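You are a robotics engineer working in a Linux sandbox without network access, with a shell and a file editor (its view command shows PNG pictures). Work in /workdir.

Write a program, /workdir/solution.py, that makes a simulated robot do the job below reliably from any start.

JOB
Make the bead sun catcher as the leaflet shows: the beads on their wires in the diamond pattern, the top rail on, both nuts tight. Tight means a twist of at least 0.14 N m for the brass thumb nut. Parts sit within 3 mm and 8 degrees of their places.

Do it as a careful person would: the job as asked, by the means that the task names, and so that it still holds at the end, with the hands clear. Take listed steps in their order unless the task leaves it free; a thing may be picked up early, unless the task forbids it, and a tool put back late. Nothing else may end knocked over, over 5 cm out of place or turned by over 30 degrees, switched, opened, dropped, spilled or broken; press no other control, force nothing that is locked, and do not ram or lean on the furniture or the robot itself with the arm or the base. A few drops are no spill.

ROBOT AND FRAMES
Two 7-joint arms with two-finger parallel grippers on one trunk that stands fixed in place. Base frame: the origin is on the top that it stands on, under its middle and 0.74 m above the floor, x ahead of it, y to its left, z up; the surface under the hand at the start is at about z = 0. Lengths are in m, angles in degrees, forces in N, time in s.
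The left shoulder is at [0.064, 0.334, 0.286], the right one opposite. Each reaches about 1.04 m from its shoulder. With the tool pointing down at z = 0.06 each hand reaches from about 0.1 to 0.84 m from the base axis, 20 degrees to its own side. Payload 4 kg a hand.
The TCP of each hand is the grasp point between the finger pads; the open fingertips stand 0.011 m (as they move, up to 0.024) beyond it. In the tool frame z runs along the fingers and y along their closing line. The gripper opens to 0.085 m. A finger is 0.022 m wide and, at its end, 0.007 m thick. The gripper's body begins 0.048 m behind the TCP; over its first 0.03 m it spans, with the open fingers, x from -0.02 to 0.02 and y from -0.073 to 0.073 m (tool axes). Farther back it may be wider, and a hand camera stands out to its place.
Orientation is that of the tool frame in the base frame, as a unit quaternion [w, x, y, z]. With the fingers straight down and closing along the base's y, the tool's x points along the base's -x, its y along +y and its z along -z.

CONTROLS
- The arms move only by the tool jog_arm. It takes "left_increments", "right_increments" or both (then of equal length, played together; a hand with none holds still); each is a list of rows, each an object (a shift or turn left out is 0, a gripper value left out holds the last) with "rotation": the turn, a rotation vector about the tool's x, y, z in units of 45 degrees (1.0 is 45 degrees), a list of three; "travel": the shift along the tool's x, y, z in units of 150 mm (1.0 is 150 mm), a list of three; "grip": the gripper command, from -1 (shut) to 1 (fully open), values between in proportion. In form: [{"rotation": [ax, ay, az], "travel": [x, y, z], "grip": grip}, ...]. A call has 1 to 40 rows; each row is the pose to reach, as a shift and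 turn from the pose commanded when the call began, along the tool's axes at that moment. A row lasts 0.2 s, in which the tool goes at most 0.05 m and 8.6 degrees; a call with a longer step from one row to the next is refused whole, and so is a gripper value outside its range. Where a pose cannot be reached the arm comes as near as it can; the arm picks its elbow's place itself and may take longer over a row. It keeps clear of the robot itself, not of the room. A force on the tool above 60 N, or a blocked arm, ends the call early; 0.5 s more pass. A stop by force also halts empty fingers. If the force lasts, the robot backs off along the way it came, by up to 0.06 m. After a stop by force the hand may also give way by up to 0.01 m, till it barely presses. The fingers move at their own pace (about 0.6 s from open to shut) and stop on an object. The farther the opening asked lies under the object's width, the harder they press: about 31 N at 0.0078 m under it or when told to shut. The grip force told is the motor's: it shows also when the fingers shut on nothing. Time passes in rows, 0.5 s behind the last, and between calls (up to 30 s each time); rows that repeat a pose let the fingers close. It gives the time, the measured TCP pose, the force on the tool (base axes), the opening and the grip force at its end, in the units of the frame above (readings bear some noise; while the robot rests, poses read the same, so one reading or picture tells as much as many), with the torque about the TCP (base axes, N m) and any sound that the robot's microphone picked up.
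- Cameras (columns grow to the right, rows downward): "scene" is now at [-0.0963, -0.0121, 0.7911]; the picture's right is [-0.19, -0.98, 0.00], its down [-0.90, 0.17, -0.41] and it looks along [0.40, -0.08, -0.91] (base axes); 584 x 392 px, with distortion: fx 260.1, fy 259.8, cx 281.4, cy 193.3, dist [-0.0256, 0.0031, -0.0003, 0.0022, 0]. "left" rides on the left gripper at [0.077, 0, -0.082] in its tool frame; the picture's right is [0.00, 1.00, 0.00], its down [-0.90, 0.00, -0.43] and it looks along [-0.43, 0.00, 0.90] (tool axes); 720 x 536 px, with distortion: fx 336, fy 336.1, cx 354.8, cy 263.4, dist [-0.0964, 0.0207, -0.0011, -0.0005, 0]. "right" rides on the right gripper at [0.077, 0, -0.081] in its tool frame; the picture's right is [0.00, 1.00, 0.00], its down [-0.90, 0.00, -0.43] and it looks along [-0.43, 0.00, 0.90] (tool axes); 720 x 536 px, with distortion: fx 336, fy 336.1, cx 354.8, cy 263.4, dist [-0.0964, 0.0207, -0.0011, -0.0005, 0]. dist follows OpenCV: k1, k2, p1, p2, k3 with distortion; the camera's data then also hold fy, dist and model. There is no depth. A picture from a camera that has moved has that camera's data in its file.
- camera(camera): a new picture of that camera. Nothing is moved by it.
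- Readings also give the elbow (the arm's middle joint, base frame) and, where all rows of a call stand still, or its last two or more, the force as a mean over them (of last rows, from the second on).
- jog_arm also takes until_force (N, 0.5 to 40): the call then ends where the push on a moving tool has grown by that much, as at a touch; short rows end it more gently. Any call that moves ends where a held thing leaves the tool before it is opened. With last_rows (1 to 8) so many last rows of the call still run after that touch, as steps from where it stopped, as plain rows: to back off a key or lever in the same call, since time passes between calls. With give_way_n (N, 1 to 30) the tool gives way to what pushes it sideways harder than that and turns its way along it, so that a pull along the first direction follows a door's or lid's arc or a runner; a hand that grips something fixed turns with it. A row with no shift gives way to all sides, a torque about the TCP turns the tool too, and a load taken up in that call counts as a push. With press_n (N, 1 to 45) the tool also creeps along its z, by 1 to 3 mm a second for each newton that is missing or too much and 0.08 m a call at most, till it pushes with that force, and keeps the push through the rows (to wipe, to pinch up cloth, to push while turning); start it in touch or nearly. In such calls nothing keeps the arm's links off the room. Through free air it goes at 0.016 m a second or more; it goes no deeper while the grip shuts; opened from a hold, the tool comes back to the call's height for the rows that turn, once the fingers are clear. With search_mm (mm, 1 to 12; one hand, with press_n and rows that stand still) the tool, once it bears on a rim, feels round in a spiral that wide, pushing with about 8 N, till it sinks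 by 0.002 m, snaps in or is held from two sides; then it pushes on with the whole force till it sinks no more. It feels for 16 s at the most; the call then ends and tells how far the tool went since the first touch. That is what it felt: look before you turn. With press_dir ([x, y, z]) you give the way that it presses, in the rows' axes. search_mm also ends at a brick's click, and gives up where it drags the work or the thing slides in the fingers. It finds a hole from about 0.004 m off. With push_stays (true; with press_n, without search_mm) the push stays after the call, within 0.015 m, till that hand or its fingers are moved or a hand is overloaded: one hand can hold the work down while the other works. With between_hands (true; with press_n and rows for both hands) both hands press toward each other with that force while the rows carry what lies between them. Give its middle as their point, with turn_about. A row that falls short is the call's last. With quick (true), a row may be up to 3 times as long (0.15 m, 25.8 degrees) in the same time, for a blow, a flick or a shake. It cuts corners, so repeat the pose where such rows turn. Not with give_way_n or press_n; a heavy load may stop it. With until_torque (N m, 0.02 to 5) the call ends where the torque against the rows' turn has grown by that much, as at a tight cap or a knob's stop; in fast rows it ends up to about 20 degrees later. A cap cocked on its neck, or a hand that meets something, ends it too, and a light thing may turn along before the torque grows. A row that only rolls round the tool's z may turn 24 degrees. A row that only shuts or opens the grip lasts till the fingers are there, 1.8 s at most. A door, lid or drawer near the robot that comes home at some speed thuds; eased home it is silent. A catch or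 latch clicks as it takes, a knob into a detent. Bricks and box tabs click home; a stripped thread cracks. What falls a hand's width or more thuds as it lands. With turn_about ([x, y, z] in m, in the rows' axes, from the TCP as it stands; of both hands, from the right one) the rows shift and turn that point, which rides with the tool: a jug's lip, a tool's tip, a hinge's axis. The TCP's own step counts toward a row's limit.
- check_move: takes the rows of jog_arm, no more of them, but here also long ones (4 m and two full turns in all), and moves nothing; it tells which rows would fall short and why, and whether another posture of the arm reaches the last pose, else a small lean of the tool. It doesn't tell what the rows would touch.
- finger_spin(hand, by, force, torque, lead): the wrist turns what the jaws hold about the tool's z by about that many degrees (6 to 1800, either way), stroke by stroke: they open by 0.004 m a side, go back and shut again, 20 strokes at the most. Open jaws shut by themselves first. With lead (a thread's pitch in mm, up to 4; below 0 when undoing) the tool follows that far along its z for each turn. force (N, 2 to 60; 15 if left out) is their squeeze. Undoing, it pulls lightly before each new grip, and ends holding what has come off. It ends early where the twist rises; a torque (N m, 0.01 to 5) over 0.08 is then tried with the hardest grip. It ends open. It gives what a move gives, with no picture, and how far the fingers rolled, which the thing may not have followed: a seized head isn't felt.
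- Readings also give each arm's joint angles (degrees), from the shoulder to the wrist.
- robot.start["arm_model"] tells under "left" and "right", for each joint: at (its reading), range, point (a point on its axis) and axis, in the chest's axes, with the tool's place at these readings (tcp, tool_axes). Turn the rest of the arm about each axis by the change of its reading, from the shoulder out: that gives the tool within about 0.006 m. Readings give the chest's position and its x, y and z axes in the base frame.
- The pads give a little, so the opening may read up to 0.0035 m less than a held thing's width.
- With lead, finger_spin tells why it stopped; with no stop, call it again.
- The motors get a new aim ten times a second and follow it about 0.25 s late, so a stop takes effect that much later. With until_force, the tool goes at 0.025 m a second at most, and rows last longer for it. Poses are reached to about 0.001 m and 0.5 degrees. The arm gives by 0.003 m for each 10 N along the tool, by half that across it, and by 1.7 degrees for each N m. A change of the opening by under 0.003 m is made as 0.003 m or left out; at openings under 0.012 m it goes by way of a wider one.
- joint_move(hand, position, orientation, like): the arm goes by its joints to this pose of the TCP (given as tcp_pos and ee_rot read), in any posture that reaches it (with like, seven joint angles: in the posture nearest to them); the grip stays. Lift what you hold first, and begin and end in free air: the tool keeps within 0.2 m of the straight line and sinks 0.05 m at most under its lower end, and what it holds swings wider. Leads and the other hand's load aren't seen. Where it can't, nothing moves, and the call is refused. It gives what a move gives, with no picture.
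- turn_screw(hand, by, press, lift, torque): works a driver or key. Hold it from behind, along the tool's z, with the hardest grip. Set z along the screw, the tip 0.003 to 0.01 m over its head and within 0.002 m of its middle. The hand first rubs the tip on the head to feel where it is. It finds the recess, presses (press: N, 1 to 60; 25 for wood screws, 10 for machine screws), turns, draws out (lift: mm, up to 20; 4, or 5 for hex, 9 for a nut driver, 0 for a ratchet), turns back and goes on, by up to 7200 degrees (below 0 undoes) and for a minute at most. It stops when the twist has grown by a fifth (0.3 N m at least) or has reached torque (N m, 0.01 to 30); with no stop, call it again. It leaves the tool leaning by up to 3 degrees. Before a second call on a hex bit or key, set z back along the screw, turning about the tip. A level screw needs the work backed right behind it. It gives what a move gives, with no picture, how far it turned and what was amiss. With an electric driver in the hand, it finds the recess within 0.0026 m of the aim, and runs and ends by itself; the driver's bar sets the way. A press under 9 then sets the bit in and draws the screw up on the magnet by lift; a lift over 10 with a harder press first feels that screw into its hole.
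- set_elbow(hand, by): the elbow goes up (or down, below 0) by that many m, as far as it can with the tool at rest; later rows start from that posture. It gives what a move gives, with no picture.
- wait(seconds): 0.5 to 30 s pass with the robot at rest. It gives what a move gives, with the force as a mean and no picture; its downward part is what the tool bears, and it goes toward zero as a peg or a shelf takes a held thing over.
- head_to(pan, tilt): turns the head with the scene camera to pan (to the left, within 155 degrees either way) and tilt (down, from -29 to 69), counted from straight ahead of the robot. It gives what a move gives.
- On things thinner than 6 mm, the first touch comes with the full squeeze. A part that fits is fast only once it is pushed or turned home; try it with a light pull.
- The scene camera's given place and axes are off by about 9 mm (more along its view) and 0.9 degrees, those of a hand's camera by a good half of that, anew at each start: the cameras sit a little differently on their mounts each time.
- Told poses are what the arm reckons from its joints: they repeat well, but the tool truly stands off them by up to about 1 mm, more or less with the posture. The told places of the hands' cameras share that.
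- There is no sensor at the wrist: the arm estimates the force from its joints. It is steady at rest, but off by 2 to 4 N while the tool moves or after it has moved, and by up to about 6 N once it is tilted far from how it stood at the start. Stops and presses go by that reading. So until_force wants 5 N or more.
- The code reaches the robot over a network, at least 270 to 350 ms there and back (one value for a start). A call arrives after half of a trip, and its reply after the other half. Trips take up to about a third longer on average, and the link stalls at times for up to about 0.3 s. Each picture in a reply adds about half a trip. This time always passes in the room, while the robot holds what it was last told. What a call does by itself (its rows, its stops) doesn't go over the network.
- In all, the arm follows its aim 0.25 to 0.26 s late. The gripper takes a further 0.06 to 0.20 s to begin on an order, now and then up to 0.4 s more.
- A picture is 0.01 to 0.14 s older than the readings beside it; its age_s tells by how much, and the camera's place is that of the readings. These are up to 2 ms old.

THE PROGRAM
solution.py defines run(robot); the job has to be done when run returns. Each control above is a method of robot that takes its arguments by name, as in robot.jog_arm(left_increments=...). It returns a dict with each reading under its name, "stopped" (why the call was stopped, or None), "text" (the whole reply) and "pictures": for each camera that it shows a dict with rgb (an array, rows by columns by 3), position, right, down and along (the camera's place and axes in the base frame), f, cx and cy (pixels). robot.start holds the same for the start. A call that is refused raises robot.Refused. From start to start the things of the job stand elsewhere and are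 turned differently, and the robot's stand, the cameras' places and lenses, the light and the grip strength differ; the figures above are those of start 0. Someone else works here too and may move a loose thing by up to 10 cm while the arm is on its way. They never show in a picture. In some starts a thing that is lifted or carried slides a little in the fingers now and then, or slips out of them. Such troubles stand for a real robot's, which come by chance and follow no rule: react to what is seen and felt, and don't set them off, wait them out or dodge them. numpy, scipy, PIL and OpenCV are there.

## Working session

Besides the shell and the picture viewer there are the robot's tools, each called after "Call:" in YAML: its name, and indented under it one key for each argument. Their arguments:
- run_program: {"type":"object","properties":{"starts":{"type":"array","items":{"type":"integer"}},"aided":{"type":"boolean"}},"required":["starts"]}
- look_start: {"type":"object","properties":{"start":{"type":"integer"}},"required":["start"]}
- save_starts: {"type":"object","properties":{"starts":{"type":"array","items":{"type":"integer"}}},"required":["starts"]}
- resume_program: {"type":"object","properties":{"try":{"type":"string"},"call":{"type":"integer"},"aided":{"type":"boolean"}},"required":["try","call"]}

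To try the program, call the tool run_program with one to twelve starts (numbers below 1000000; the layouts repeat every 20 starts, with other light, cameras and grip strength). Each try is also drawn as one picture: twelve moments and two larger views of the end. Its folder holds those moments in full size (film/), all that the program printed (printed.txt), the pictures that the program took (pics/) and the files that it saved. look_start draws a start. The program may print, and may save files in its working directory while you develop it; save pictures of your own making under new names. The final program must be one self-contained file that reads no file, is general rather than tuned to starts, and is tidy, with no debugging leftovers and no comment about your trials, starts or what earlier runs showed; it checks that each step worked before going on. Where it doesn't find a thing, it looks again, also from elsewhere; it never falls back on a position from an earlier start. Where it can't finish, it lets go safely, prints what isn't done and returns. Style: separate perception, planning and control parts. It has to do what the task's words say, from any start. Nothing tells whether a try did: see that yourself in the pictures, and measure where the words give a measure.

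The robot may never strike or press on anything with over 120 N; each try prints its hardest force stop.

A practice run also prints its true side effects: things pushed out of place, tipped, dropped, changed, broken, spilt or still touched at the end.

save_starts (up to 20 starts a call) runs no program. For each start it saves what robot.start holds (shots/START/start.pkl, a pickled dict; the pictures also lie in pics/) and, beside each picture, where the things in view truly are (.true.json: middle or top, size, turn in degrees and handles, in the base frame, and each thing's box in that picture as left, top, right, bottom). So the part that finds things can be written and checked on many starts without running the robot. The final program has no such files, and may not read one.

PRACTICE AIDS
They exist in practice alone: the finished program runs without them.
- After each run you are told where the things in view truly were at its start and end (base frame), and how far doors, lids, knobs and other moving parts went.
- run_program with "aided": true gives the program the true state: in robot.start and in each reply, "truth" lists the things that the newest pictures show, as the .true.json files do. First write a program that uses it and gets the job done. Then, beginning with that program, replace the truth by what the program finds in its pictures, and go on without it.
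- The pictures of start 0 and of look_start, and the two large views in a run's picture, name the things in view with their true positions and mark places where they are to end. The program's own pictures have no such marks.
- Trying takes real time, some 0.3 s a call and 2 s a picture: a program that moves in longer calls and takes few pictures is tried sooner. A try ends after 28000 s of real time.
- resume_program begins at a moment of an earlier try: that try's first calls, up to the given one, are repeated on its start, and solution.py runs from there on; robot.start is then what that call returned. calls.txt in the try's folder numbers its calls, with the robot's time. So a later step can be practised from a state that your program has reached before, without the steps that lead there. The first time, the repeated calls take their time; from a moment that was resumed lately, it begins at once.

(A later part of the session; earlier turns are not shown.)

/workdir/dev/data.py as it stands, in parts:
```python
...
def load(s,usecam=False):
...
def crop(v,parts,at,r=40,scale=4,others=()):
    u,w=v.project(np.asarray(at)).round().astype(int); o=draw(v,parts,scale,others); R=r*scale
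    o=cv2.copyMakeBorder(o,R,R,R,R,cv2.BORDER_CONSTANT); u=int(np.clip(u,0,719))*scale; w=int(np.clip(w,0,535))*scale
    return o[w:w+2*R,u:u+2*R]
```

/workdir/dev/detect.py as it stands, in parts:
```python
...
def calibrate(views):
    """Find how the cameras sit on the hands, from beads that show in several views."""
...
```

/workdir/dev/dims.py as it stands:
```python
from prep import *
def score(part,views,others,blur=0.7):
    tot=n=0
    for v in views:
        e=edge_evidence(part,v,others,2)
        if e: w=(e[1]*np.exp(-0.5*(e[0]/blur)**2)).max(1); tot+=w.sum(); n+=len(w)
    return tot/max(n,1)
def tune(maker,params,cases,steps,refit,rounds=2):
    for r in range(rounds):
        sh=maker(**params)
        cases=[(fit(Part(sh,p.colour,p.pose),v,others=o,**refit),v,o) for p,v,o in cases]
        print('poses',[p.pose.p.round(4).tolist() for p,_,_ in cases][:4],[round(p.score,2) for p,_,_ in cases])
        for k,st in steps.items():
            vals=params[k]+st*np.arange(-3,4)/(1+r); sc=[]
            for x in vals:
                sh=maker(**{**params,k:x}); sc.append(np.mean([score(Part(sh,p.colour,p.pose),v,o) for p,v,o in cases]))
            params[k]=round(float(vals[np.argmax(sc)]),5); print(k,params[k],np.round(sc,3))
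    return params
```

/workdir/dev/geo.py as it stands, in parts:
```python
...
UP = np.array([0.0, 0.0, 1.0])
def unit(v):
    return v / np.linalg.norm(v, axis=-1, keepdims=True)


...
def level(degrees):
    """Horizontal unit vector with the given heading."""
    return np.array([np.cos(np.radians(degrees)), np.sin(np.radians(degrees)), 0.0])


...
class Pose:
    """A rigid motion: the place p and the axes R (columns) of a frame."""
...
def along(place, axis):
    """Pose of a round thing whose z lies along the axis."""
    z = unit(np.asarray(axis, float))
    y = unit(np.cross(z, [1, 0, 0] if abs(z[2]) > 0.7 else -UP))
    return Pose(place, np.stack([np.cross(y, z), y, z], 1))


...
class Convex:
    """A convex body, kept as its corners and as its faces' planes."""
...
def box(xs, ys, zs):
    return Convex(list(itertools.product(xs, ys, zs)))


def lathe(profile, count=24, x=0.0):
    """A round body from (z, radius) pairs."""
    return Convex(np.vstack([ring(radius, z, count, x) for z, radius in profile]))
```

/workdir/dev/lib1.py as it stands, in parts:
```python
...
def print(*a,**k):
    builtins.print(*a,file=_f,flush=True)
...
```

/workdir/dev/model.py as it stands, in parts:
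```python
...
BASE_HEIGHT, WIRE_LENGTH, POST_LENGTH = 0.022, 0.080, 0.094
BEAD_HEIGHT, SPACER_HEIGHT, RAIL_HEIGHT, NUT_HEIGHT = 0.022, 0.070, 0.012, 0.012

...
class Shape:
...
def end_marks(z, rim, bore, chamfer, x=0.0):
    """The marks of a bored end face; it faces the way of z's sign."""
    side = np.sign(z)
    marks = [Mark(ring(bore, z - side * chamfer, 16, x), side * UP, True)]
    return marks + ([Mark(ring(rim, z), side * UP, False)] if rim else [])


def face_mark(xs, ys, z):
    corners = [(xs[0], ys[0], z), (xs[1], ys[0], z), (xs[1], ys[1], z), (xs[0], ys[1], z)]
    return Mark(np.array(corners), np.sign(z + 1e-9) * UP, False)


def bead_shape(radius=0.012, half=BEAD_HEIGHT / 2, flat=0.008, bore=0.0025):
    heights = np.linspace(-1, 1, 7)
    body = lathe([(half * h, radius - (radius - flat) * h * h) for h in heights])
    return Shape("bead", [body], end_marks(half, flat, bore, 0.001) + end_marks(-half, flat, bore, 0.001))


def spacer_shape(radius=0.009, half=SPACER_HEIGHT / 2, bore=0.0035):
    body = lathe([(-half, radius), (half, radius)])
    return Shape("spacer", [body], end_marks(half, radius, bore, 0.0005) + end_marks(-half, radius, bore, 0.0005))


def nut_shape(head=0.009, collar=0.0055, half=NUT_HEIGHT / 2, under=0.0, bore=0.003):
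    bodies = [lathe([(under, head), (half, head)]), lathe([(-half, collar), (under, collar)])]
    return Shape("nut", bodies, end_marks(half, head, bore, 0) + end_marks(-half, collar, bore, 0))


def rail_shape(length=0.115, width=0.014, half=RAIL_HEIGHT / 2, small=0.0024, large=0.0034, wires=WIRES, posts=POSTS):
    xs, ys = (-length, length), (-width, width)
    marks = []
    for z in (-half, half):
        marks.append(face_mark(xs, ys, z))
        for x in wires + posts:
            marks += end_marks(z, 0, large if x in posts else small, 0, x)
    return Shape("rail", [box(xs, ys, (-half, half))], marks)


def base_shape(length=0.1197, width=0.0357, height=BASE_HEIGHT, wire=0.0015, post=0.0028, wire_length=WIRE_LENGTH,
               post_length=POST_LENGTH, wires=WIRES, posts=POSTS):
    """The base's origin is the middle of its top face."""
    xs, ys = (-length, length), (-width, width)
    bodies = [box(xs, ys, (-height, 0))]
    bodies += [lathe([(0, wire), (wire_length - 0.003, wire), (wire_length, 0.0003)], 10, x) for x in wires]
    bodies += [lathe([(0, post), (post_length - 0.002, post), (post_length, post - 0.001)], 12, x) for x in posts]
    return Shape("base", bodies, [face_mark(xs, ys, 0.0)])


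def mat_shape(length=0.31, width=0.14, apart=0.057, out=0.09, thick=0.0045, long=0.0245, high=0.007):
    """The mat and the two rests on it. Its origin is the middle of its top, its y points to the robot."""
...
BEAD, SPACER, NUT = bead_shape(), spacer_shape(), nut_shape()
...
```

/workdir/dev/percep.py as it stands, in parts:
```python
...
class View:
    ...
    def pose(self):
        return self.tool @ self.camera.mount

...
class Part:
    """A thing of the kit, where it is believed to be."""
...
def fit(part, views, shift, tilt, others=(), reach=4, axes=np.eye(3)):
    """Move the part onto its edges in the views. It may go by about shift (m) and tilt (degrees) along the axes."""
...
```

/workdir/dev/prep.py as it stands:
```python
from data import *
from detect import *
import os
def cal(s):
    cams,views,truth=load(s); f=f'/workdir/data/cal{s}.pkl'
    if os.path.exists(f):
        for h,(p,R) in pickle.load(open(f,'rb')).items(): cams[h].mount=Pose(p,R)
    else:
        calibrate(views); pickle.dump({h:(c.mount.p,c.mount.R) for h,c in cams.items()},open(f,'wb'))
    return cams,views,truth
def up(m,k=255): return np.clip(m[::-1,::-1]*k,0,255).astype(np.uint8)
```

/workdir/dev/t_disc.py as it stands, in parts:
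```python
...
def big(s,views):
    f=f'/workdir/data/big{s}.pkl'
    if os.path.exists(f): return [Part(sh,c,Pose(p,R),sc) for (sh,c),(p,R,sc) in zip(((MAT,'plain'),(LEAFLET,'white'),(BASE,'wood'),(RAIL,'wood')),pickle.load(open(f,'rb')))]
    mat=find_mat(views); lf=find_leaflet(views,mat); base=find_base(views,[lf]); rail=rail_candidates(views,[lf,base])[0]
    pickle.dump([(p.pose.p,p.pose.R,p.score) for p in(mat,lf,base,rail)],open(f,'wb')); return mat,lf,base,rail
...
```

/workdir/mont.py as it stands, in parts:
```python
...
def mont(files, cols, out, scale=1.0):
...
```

View /workdir/v/a.png

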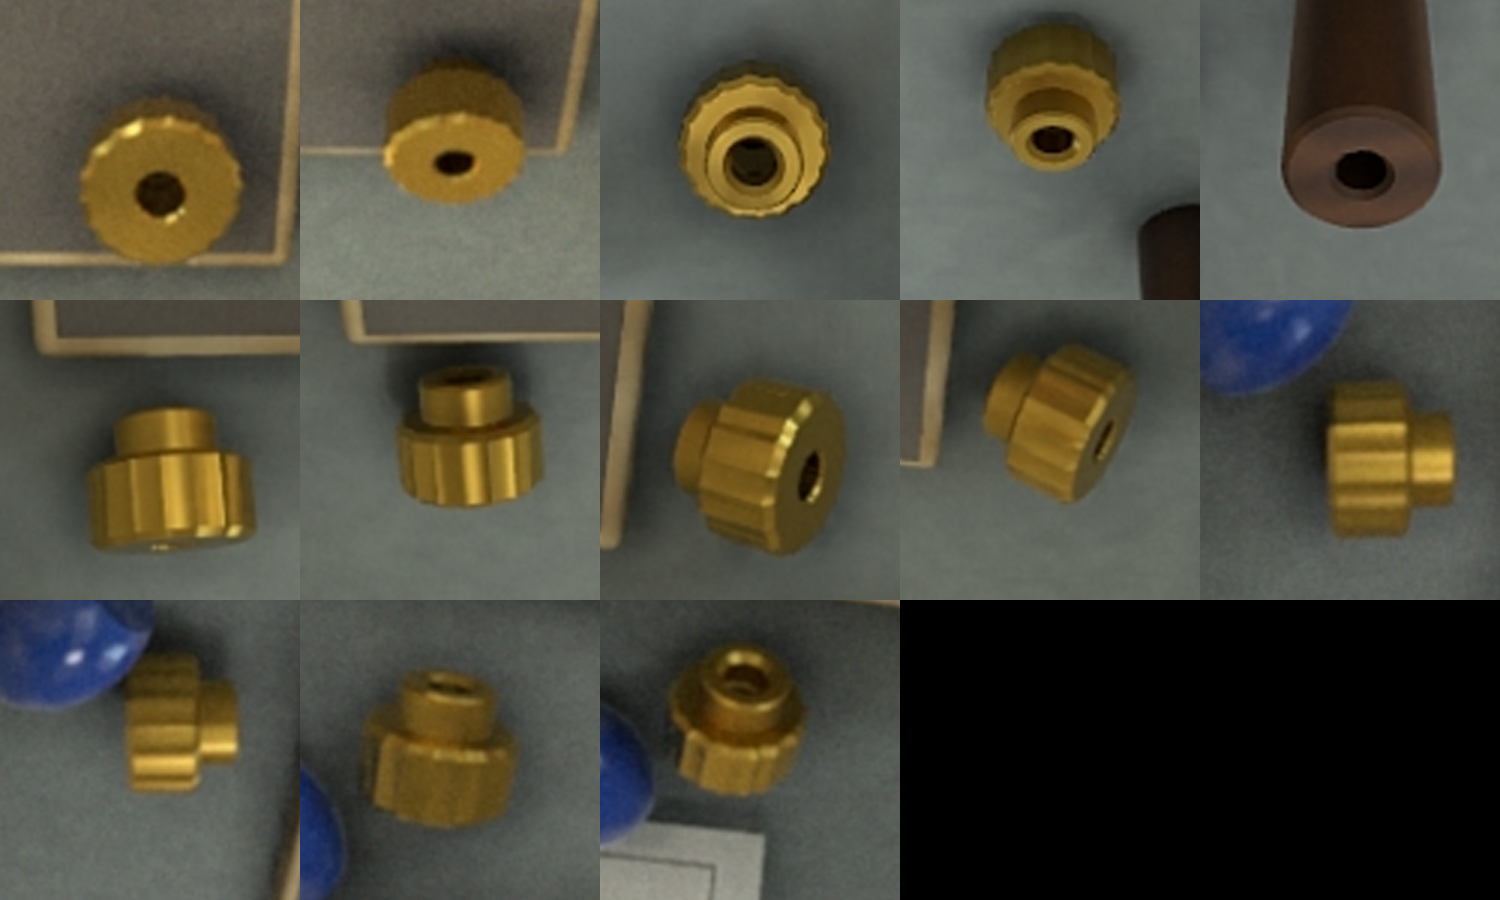

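View /workdir/v/b.png

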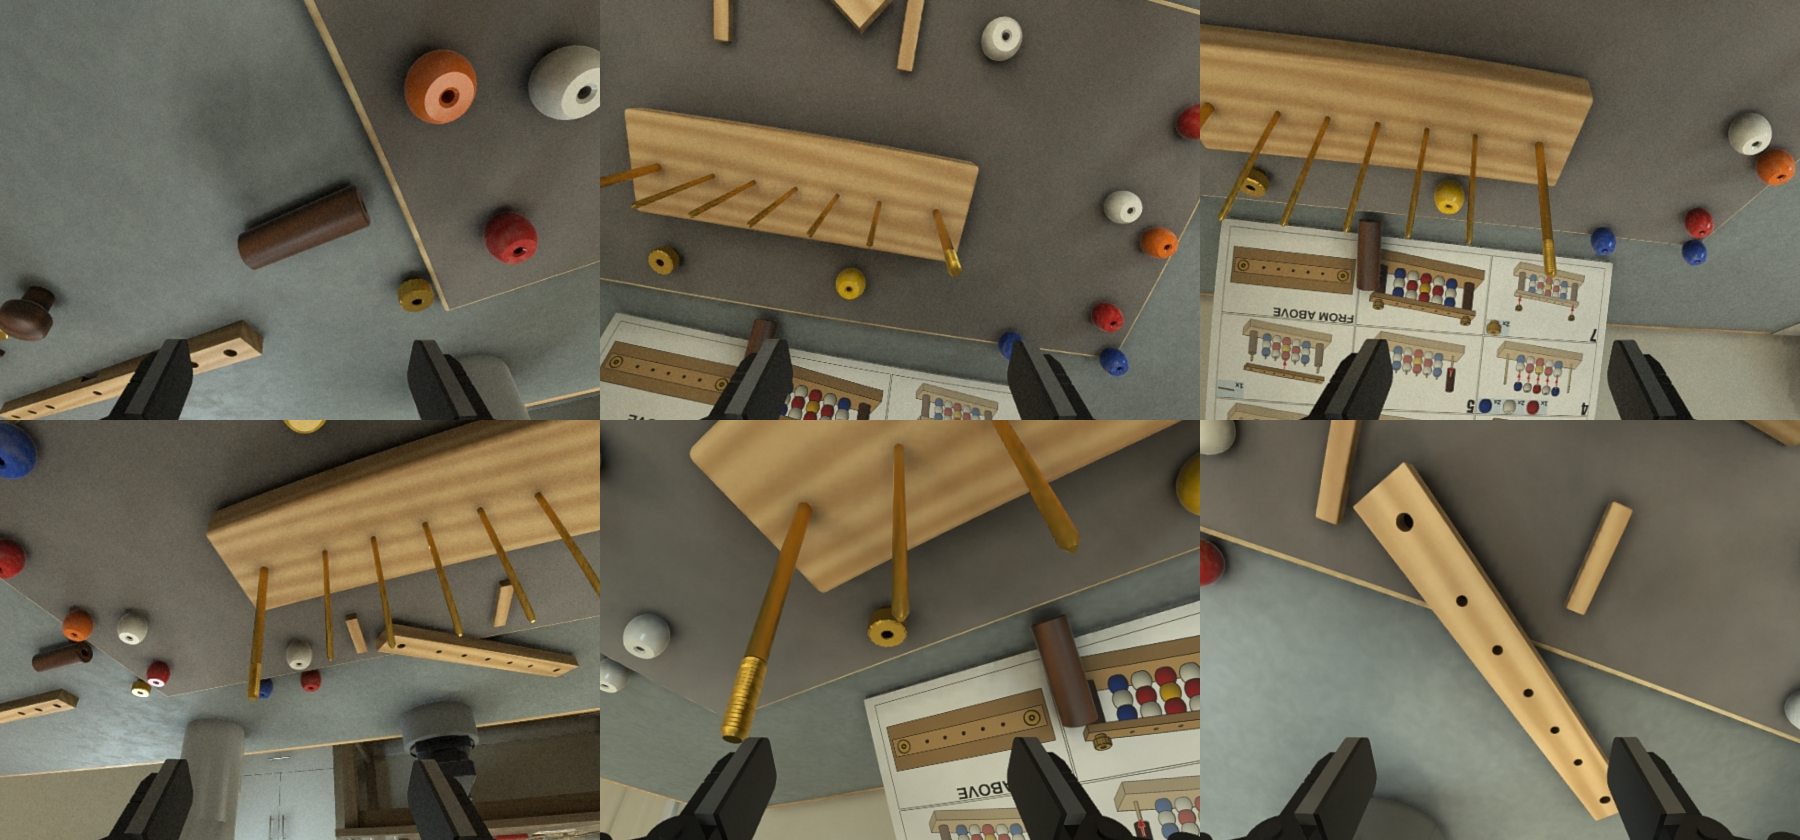

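```bash
cd /workdir && cat > /tmp/t.py <<'E'
import sys,warnings; sys.path.insert(0,'/workdir/dev')
from dims import *
import detect,model
from t_disc import big
N=[];S=[];B=[];BA=[];RA=[]
NUT2=nut_shape(0.01,0.006,0.008,-0.002,0.003); SP=spacer_shape(0.01,0.035,0.0035)
for s,L in ((3,[(0.448,-0.283,0.018,UP),(0.41,0.36,0.008,-UP)]),(6,[(0.456,0.333,0.01,level(90))]),(15,[(0.499,0.332,0.01,level(180))]),(7,[(0.43,-0.10,0.018,UP)])):
    cams,views,truth=load(f'/workdir/data/c{s}.pkl'); calibrate(views[:10]); o=list(big(s,views)[1:])
    for x,y,z,a in L:
        c=[Part(NUT2,'gold',along([x,y,z],ax)) for ax in ([a] if a[2] else [level(k) for k in range(0,360,30)])]
        c=[fit(fit(p,views[:10],(.01,.01,.001),(9,9,9) if not a[2] else (.1,.1,.1),o,8),views[10:],(.01,.01,.01),(9,9,9),o,8) for p in c]
        p=max(c,key=lambda p:p.score); N.append((p,views[10:],o)); print(p.pose.p,p.pose.axis,p.score)
    if s==3: S.append((fit(Part(SP,'brown',along([0.365,0.335,0.035],UP)),views,(.02,.02,.001),(.1,.1,.1),o,14),views,o))
    if s==7:
        S.append((fit(Part(SP,'brown',along([0.3014, 0.367, 0.010],level(90))),views,(.02,.02,.001),(5,5,5),o,10),views,o))
        BA.append((o[1],views[11:],[])); RA.append((o[2],views[16:],[]))
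        for u in truth:
            if 'bead' in u['name'] and u['tilt']==0 and u['centre'][1]>0.1: B.append((Part(BEAD,u['name'].split()[0],Pose(u['centre'])),views[10:14],o))
rf=dict(shift=(.01,.01,.01),tilt=(3,3,3))
PN=tune(nut_shape,dict(head=0.01,collar=0.006,half=0.008,under=-0.002,bore=0.003),N,dict(head=0.0002,under=0.0005,half=0.0003,bore=0.0002,collar=0.0002),rf,3);print(PN)
PS=tune(spacer_shape,dict(radius=0.01,half=0.035,bore=0.0035),S,dict(radius=0.0003,half=0.0007,bore=0.0003),rf,3);print(PS)
PB=tune(bead_shape,dict(radius=0.012,half=0.011,flat=0.008,bore=0.0025),B,dict(flat=0.0002,radius=0.0002,half=0.0003,bore=0.0002),dict(shift=(.01,.01,.001),tilt=(.1,.1,.1)));print(PB)
def mk(pitch,px,**k): return base_shape(wires=tuple(pitch*np.arange(-2,3)),posts=(-px,px),**k)
print(tune(mk,dict(length=0.1197,width=0.0357,height=0.022,wire=0.0015,post=0.0028,wire_length=0.08,post_length=0.094,pitch=0.029,px=0.098),BA,dict(px=0.0003,pitch=0.0001,wire=0.0001,post=0.0001,length=0.0003,width=0.0003,height=0.0005,wire_length=0.001,post_length=0.0005),rf))
print(tune(rail_shape,dict(small=0.0024,large=0.0034),RA,dict(small=0.0001,large=0.0001),rf))
mont([crop(v[i],[Part(nut_shape(**PN),'gold',p.pose)],p.pose.p,45,3) for (p,v,o),i in zip(N,(1,3,2,0))]+[crop(v[i],[Part(spacer_shape(**PS),'brown',p.pose)],p.pose.p,90,3) for (p,v,o),i in zip(S,(14,10))],4,'/workdir/v/a.png')
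E
python /tmp/t.py 2>&1 | grep -v '^[a-z_]* [-0-9]' | sed 's/np.float64//g'
```

```text
[ 0.4487 -0.2837  0.0179] [-0.0191  0.0882  0.9959] 0.38905551999713683
[0.4101 0.3598 0.0089] [-0.0487  0.0317 -0.9983] 0.3678915395432036
[0.4539 0.3328 0.0106] [-0.0525  0.8899  0.4532] 0.27783122511465974
[0.4932 0.3293 0.011 ] [ 0.9962  0.0468 -0.0729] 0.3489337817944533
[ 0.4292 -0.1025  0.0199] [-0.0465  0.0539  0.9975] 0.6438791990953464
poses [[0.4487, -0.2839, 0.0178], [0.41, 0.3599, 0.0089], [0.4541, 0.3332, 0.0102], [0.4932, 0.3293, 0.011]] [(0.41), (0.36), (0.34), (0.35), (0.64)]
poses [[0.4485, -0.283, 0.0184], [0.4103, 0.3599, 0.0088], [0.4538, 0.3333, 0.0102], [0.4932, 0.329, 0.0109]] [(0.45), (0.44), (0.33), (0.38), (0.66)]
poses [[0.4484, -0.2828, 0.0184], [0.4102, 0.3599, 0.0087], [0.4532, 0.3332, 0.0103], [0.4932, 0.3288, 0.0109]] [(0.55), (0.52), (0.37), (0.4), (0.67)]
{'head': 0.01053, 'collar': 0.00657, 'half': 0.0081, 'under': -0.00175, 'bore': 0.00303}
poses [[0.3638, 0.3316, 0.0333], [0.3029, 0.3672, 0.0108]] [(0.31), (0.33)]
poses [[0.3636, 0.3317, 0.0336], [0.3034, 0.3667, 0.0106]] [(0.45), (0.41)]
poses [[0.3636, 0.3316, 0.0339], [0.3034, 0.3664, 0.0106]] [(0.51), (0.42)]
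{'radius': 0.01075, 'half': 0.03372, 'bore': 0.0035}
poses [[0.2371, 0.1228, 0.0213], [0.3228, 0.2444, 0.0206], [0.4624, 0.305, 0.0208], [0.175, 0.132, 0.011]] [(0.67), (0.48), (0.56), 0.0, (0.54), (0.6), (0.6), (0.31)]
poses [[0.2372, 0.1228, 0.0215], [0.3227, 0.2444, 0.0204], [0.4625, 0.305, 0.0208], [0.175, 0.132, 0.011]] [(0.76), (0.59), (0.58), 0.0, (0.58), (0.59), (0.68), (0.32)]
{'radius': 0.012, 'half': 0.011, 'flat': 0.0082, 'bore': 0.0021}
poses [[0.3498, 0.0075, 0.0331]] [(0.43)]
poses [[0.3497, 0.0075, 0.0333]] [(0.52)]
{'length': 0.1188, 'width': 0.0354, 'height': 0.01975, 'wire': 0.00155, 'post': 0.0027, 'wire_length': 0.08, 'post_length': 0.0935, 'pitch': 0.02885, 'px': 0.09755}
poses [[0.1696, -0.048, 0.0133]] [(0.87)]
poses [[0.1696, -0.048, 0.0133]] [(0.9)]
{'small': 0.00255, 'large': 0.00365}
```

View /workdir/v/a.png

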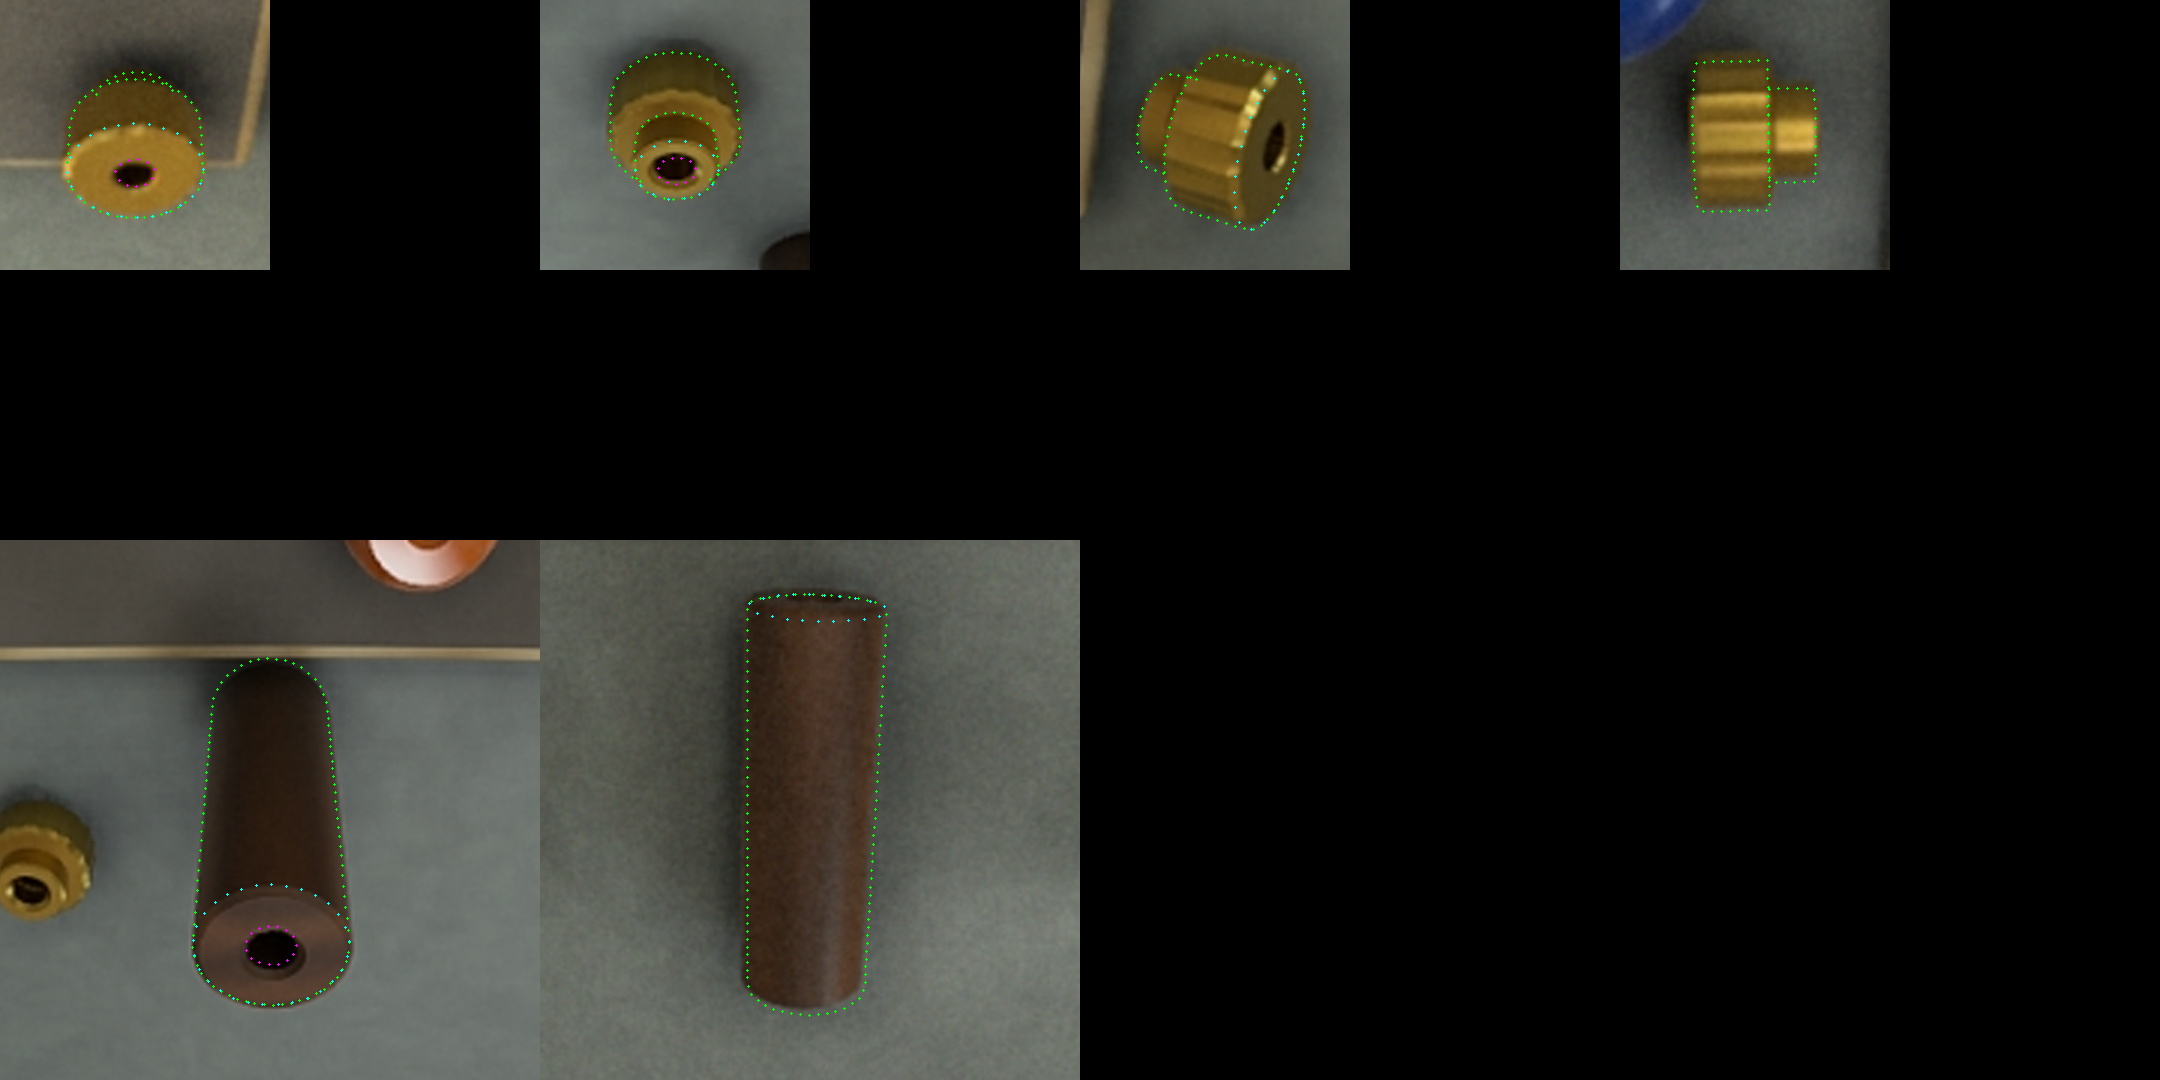

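```bash
cd /workdir && python - <<'E'
s=open('dev/model.py').read()
a=s.index("def spacer_shape"); b=s.index("def rail_shape")
s=s[:a]+'''def spacer_shape(radius=0.011, half=SPACER_HEIGHT / 2, bore=0.0035, bevel=0.001, sink=0.001):
    body = lathe([(-half, radius - bevel), (bevel - half, radius), (half - bevel, radius), (half, radius - bevel)])
    return Shape("spacer", [body], end_marks(half, radius - bevel, bore, sink) + end_marks(-half, radius - bevel, bore, sink))


def nut_shape(head=0.011, collar=0.0065, half=NUT_HEIGHT / 2, under=-0.002, bore=0.003, bevel=0.0008):
    bodies = [lathe([(under, head - bevel), (under + bevel, head), (half - bevel, head), (half, head - bevel)]),
              lathe([(-half, collar - bevel / 2), (bevel / 2 - half, collar), (under, collar)])]
    return Shape("nut", bodies, end_marks(half, head - bevel, bore, 0.0005) + end_marks(-half, collar - bevel / 2, bore, 0.0005))


'''+s[b:]
s=s.replace("0.022, 0.070, 0.012, 0.012","0.022, 0.068, 0.012, 0.016").replace("flat=0.008, bore=0.0025","flat=0.0082, bore=0.0022").replace("small=0.0024, large=0.0034","small=0.0025, large=0.0036")
s=s.replace("length=0.1197, width=0.0357,","length=0.12, width=0.036, bevel=0.0012,")
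s=s.replace('''    xs, ys = (-length, length), (-width, width)
    bodies = [box(xs, ys, (-height, 0))]
''','''    corner = [[length - bevel, width - bevel, height / 2 - bevel]] + bevel * np.eye(3)
    bodies = [Convex(np.vstack([corner * signs for signs in itertools.product((-1, 1), repeat=3)]) - height / 2 * UP)]
''').replace('''[face_mark(xs, ys, 0.0)])


def mat''','''[])


def mat''')
open('dev/model.py','w').write(s)
E
cat > /tmp/t.py <<'E'
import sys,warnings; sys.path.insert(0,'/workdir/dev')
from dims import *
from t_disc import big
N=[];S=[];B=[];BA=[];RA=[]
for s,L in ((3,[(0.4484,-0.2828,0.018,UP),(0.41,0.36,0.008,-UP)]),(6,[(0.453,0.333,0.011,level(90))]),(15,[(0.493,0.329,0.011,level(0))]),(7,[(0.429,-0.1025,0.018,UP)])):
    cams,views,truth=load(f'/workdir/data/c{s}.pkl'); calibrate(views[:10]); o=list(big(s,views)[1:])
    for x,y,z,a in L:
        c=[Part(NUT,'gold',along([x,y,z],ax)) for ax in ([a] if a[2] else [level(k) for k in range(0,360,30)])]
        c=[fit(fit(p,views[:10],(.01,.01,.001),(9,9,9) if not a[2] else (.1,.1,.1),o,8),views[10:],(.01,.01,.01),(3,3,9),o,8) for p in c]
        p=max(c,key=lambda p:p.score); N.append((p,views[10:],o)); print(p.pose.p,p.pose.axis,p.score)
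    if s==3: S.append((fit(Part(SPACER,'brown',along([0.365,0.335,0.035],UP)),views,(.02,.02,.001),(.1,.1,.1),o,14),views,o))
    if s==7:
        S.append((fit(Part(SPACER,'brown',along([0.3014, 0.367, 0.011],level(90))),views,(.02,.02,.001),(5,5,5),o,10),views,o))
    BA.append((o[1],views[:14],[]))
rf=dict(shift=(.01,.01,.01),tilt=(3,3,3))
PN=tune(nut_shape,dict(head=0.011,collar=0.0065,half=0.008,under=-0.002,bore=0.003,bevel=0.0008),N,dict(head=0.0002,under=0.0005,half=0.0003,bore=0.0002,collar=0.0002,bevel=0.0002),rf,3);print(PN)
PS=tune(spacer_shape,dict(radius=0.011,half=0.034,bore=0.0035,bevel=0.001,sink=0.001),S,dict(radius=0.0002,half=0.0004,bore=0.0002,bevel=0.0002,sink=0.0003),rf,3);print(PS)
def mk(pitch,px,**k): return base_shape(wires=tuple(pitch*np.arange(-2,3)),posts=(-px,px),**k)
print(tune(mk,dict(bevel=0.0012,length=0.12,width=0.036,height=0.022,wire=0.0015,post=0.0028,wire_length=0.08,post_length=0.094,pitch=0.029,px=0.098),BA[1:],dict(bevel=0.0003,px=0.0002,pitch=0.0001,length=0.0003,width=0.0003,height=0.0005,wire_length=0.001,post_length=0.0005),rf))
E
python /tmp/t.py 2>&1 | grep -v '^[a-z_]* [-0-9]' | sed 's/np.float64//g'
```

```text
[ 0.4484 -0.2828  0.0184] [0.0104 0.0468 0.9988] 0.46579827738844004
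[0.4104 0.3599 0.0088] [ 0.0057  0.0241 -0.9997] 0.43356231850458377
[0.4534 0.3328 0.0099] [-0.0911  0.8915  0.4438] 0.3724957731979549
[0.4936 0.3288 0.0106] [ 0.9986 -0.0284  0.0439] 0.4209454472689262
[ 0.4295 -0.1029  0.0194] [-0.0169  0.0224  0.9996] 0.5747247014225446
poses [[0.4484, -0.2829, 0.0184], [0.4104, 0.36, 0.0088], [0.4534, 0.3333, 0.0096], [0.4936, 0.3287, 0.0106]] [(0.48), (0.43), (0.42), (0.42), (0.59)]
poses [[0.4484, -0.2829, 0.0182], [0.4103, 0.36, 0.0087], [0.4534, 0.3333, 0.0096], [0.4936, 0.3288, 0.0105]] [(0.5), (0.47), (0.42), (0.43), (0.58)]
poses [[0.4484, -0.2829, 0.0183], [0.4103, 0.36, 0.0087], [0.4534, 0.3333, 0.0096], [0.4936, 0.3287, 0.0106]] [(0.54), (0.5), (0.42), (0.44), (0.61)]
{'head': 0.01077, 'collar': 0.0067, 'half': 0.008, 'under': -0.00175, 'bore': 0.00337, 'bevel': 0.00043}
poses [[0.3636, 0.3317, 0.0344], [0.3035, 0.3665, 0.0102]] [(0.53), (0.4)]
poses [[0.3636, 0.3317, 0.0344], [0.3035, 0.3665, 0.0102]] [(0.53), (0.4)]
poses [[0.3636, 0.3316, 0.0343], [0.3034, 0.3664, 0.0106]] [(0.54), (0.41)]
{'radius': 0.01077, 'half': 0.034, 'bore': 0.0035, 'bevel': 0.00073, 'sink': 0.001}
poses [[0.3501, 0.0067, 0.0327], [0.3498, 0.1071, 0.033], [0.3495, 0.0073, 0.0332]] [(0.52), (0.53), (0.4)]
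poses [[0.3501, 0.0066, 0.033], [0.3498, 0.1071, 0.0334], [0.3495, 0.0073, 0.0337]] [(0.53), (0.55), (0.41)]
{'bevel': 0.0018, 'length': 0.12, 'width': 0.036, 'height': 0.021, 'wire': 0.0015, 'post': 0.0028, 'wire_length': 0.0795, 'post_length': 0.093, 'pitch': 0.02895, 'px': 0.098}
```

```bash
cd /workdir && python - <<'E'
s=open('dev/model.py').read()
s=s.replace("radius=0.011, half=SPACER_HEIGHT / 2, bore=0.0035, bevel=0.001,","radius=0.0109, half=SPACER_HEIGHT / 2, bore=0.0035, bevel=0.0008,")
s=s.replace("head=0.011, collar=0.0065, half=NUT_HEIGHT / 2, under=-0.002, bore=0.003, bevel=0.0008","head=0.0108, collar=0.0067, half=NUT_HEIGHT / 2, under=-0.0018, bore=0.0033, bevel=0.0005")
s=s.replace("+ bevel * np.eye(3)","+ bevel * unit(np.array(list(itertools.product((0, 1), repeat=3))[1:]))")
open('dev/model.py','w').write(s)
E
cat > /tmp/t.py <<'E'
import sys,warnings; sys.path.insert(0,'/workdir/dev')
from dims import *
from t_disc import big
BA=[]
for s in (6,15,7):
    cams,views,truth=load(f'/workdir/data/c{s}.pkl'); calibrate(views[:10]); o=list(big(s,views)[1:]); BA.append((o[1],views[:14]))
for h in (0.022,0.023,0.024,0.025):
  for b in (0.0015,0.002,0.003,0.004):
    sh=base_shape(bevel=b,height=h,wire_length=0.1125-0.01-h,post_length=0.116-h)
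    r=[fit(Part(sh,'wood',Pose([*p.pose.p[:2],0.01+h],p.pose.R)),v,(.01,.01,.01),(1,1,1)) for p,v in BA]
    print(h,b,np.round([p.score for p in r],3),np.round([p.pose.p[2]-h for p in r],4))
E
python /tmp/t.py
```

```text
0.022 0.0015 [0.527 0.526 0.404] [0.0107 0.011  0.0112]
0.022 0.002 [0.529 0.534 0.41 ] [0.0109 0.0113 0.0115]
0.022 0.003 [0.513 0.536 0.407] [0.0113 0.0119 0.0122]
0.022 0.004 [0.479 0.504 0.4  ] [0.0118 0.0124 0.0127]
0.023 0.0015 [0.524 0.521 0.398] [0.01   0.0102 0.0104]
0.023 0.002 [0.531 0.532 0.408] [0.0102 0.0105 0.0106]
0.023 0.003 [0.53  0.545 0.415] [0.0106 0.0111 0.0111]
0.023 0.004 [0.503 0.527 0.406] [0.0109 0.0115 0.0118]
0.024 0.0015 [0.509 0.505 0.387] [0.0092 0.0093 0.0095]
0.024 0.002 [0.523 0.517 0.398] [0.0095 0.0097 0.0098]
0.024 0.003 [0.537 0.542 0.413] [0.0099 0.0103 0.0103]
0.024 0.004 [0.519 0.545 0.414] [0.0102 0.0107 0.0108]
0.025 0.0015 [0.493 0.494 0.375] [0.0082 0.0082 0.0085]
0.025 0.002 [0.507 0.504 0.384] [0.0085 0.0086 0.0089]
0.025 0.003 [0.529 0.526 0.404] [0.0091 0.0095 0.0095]
0.025 0.004 [0.527 0.544 0.415] [0.0096 0.0101 0.01  ]
```

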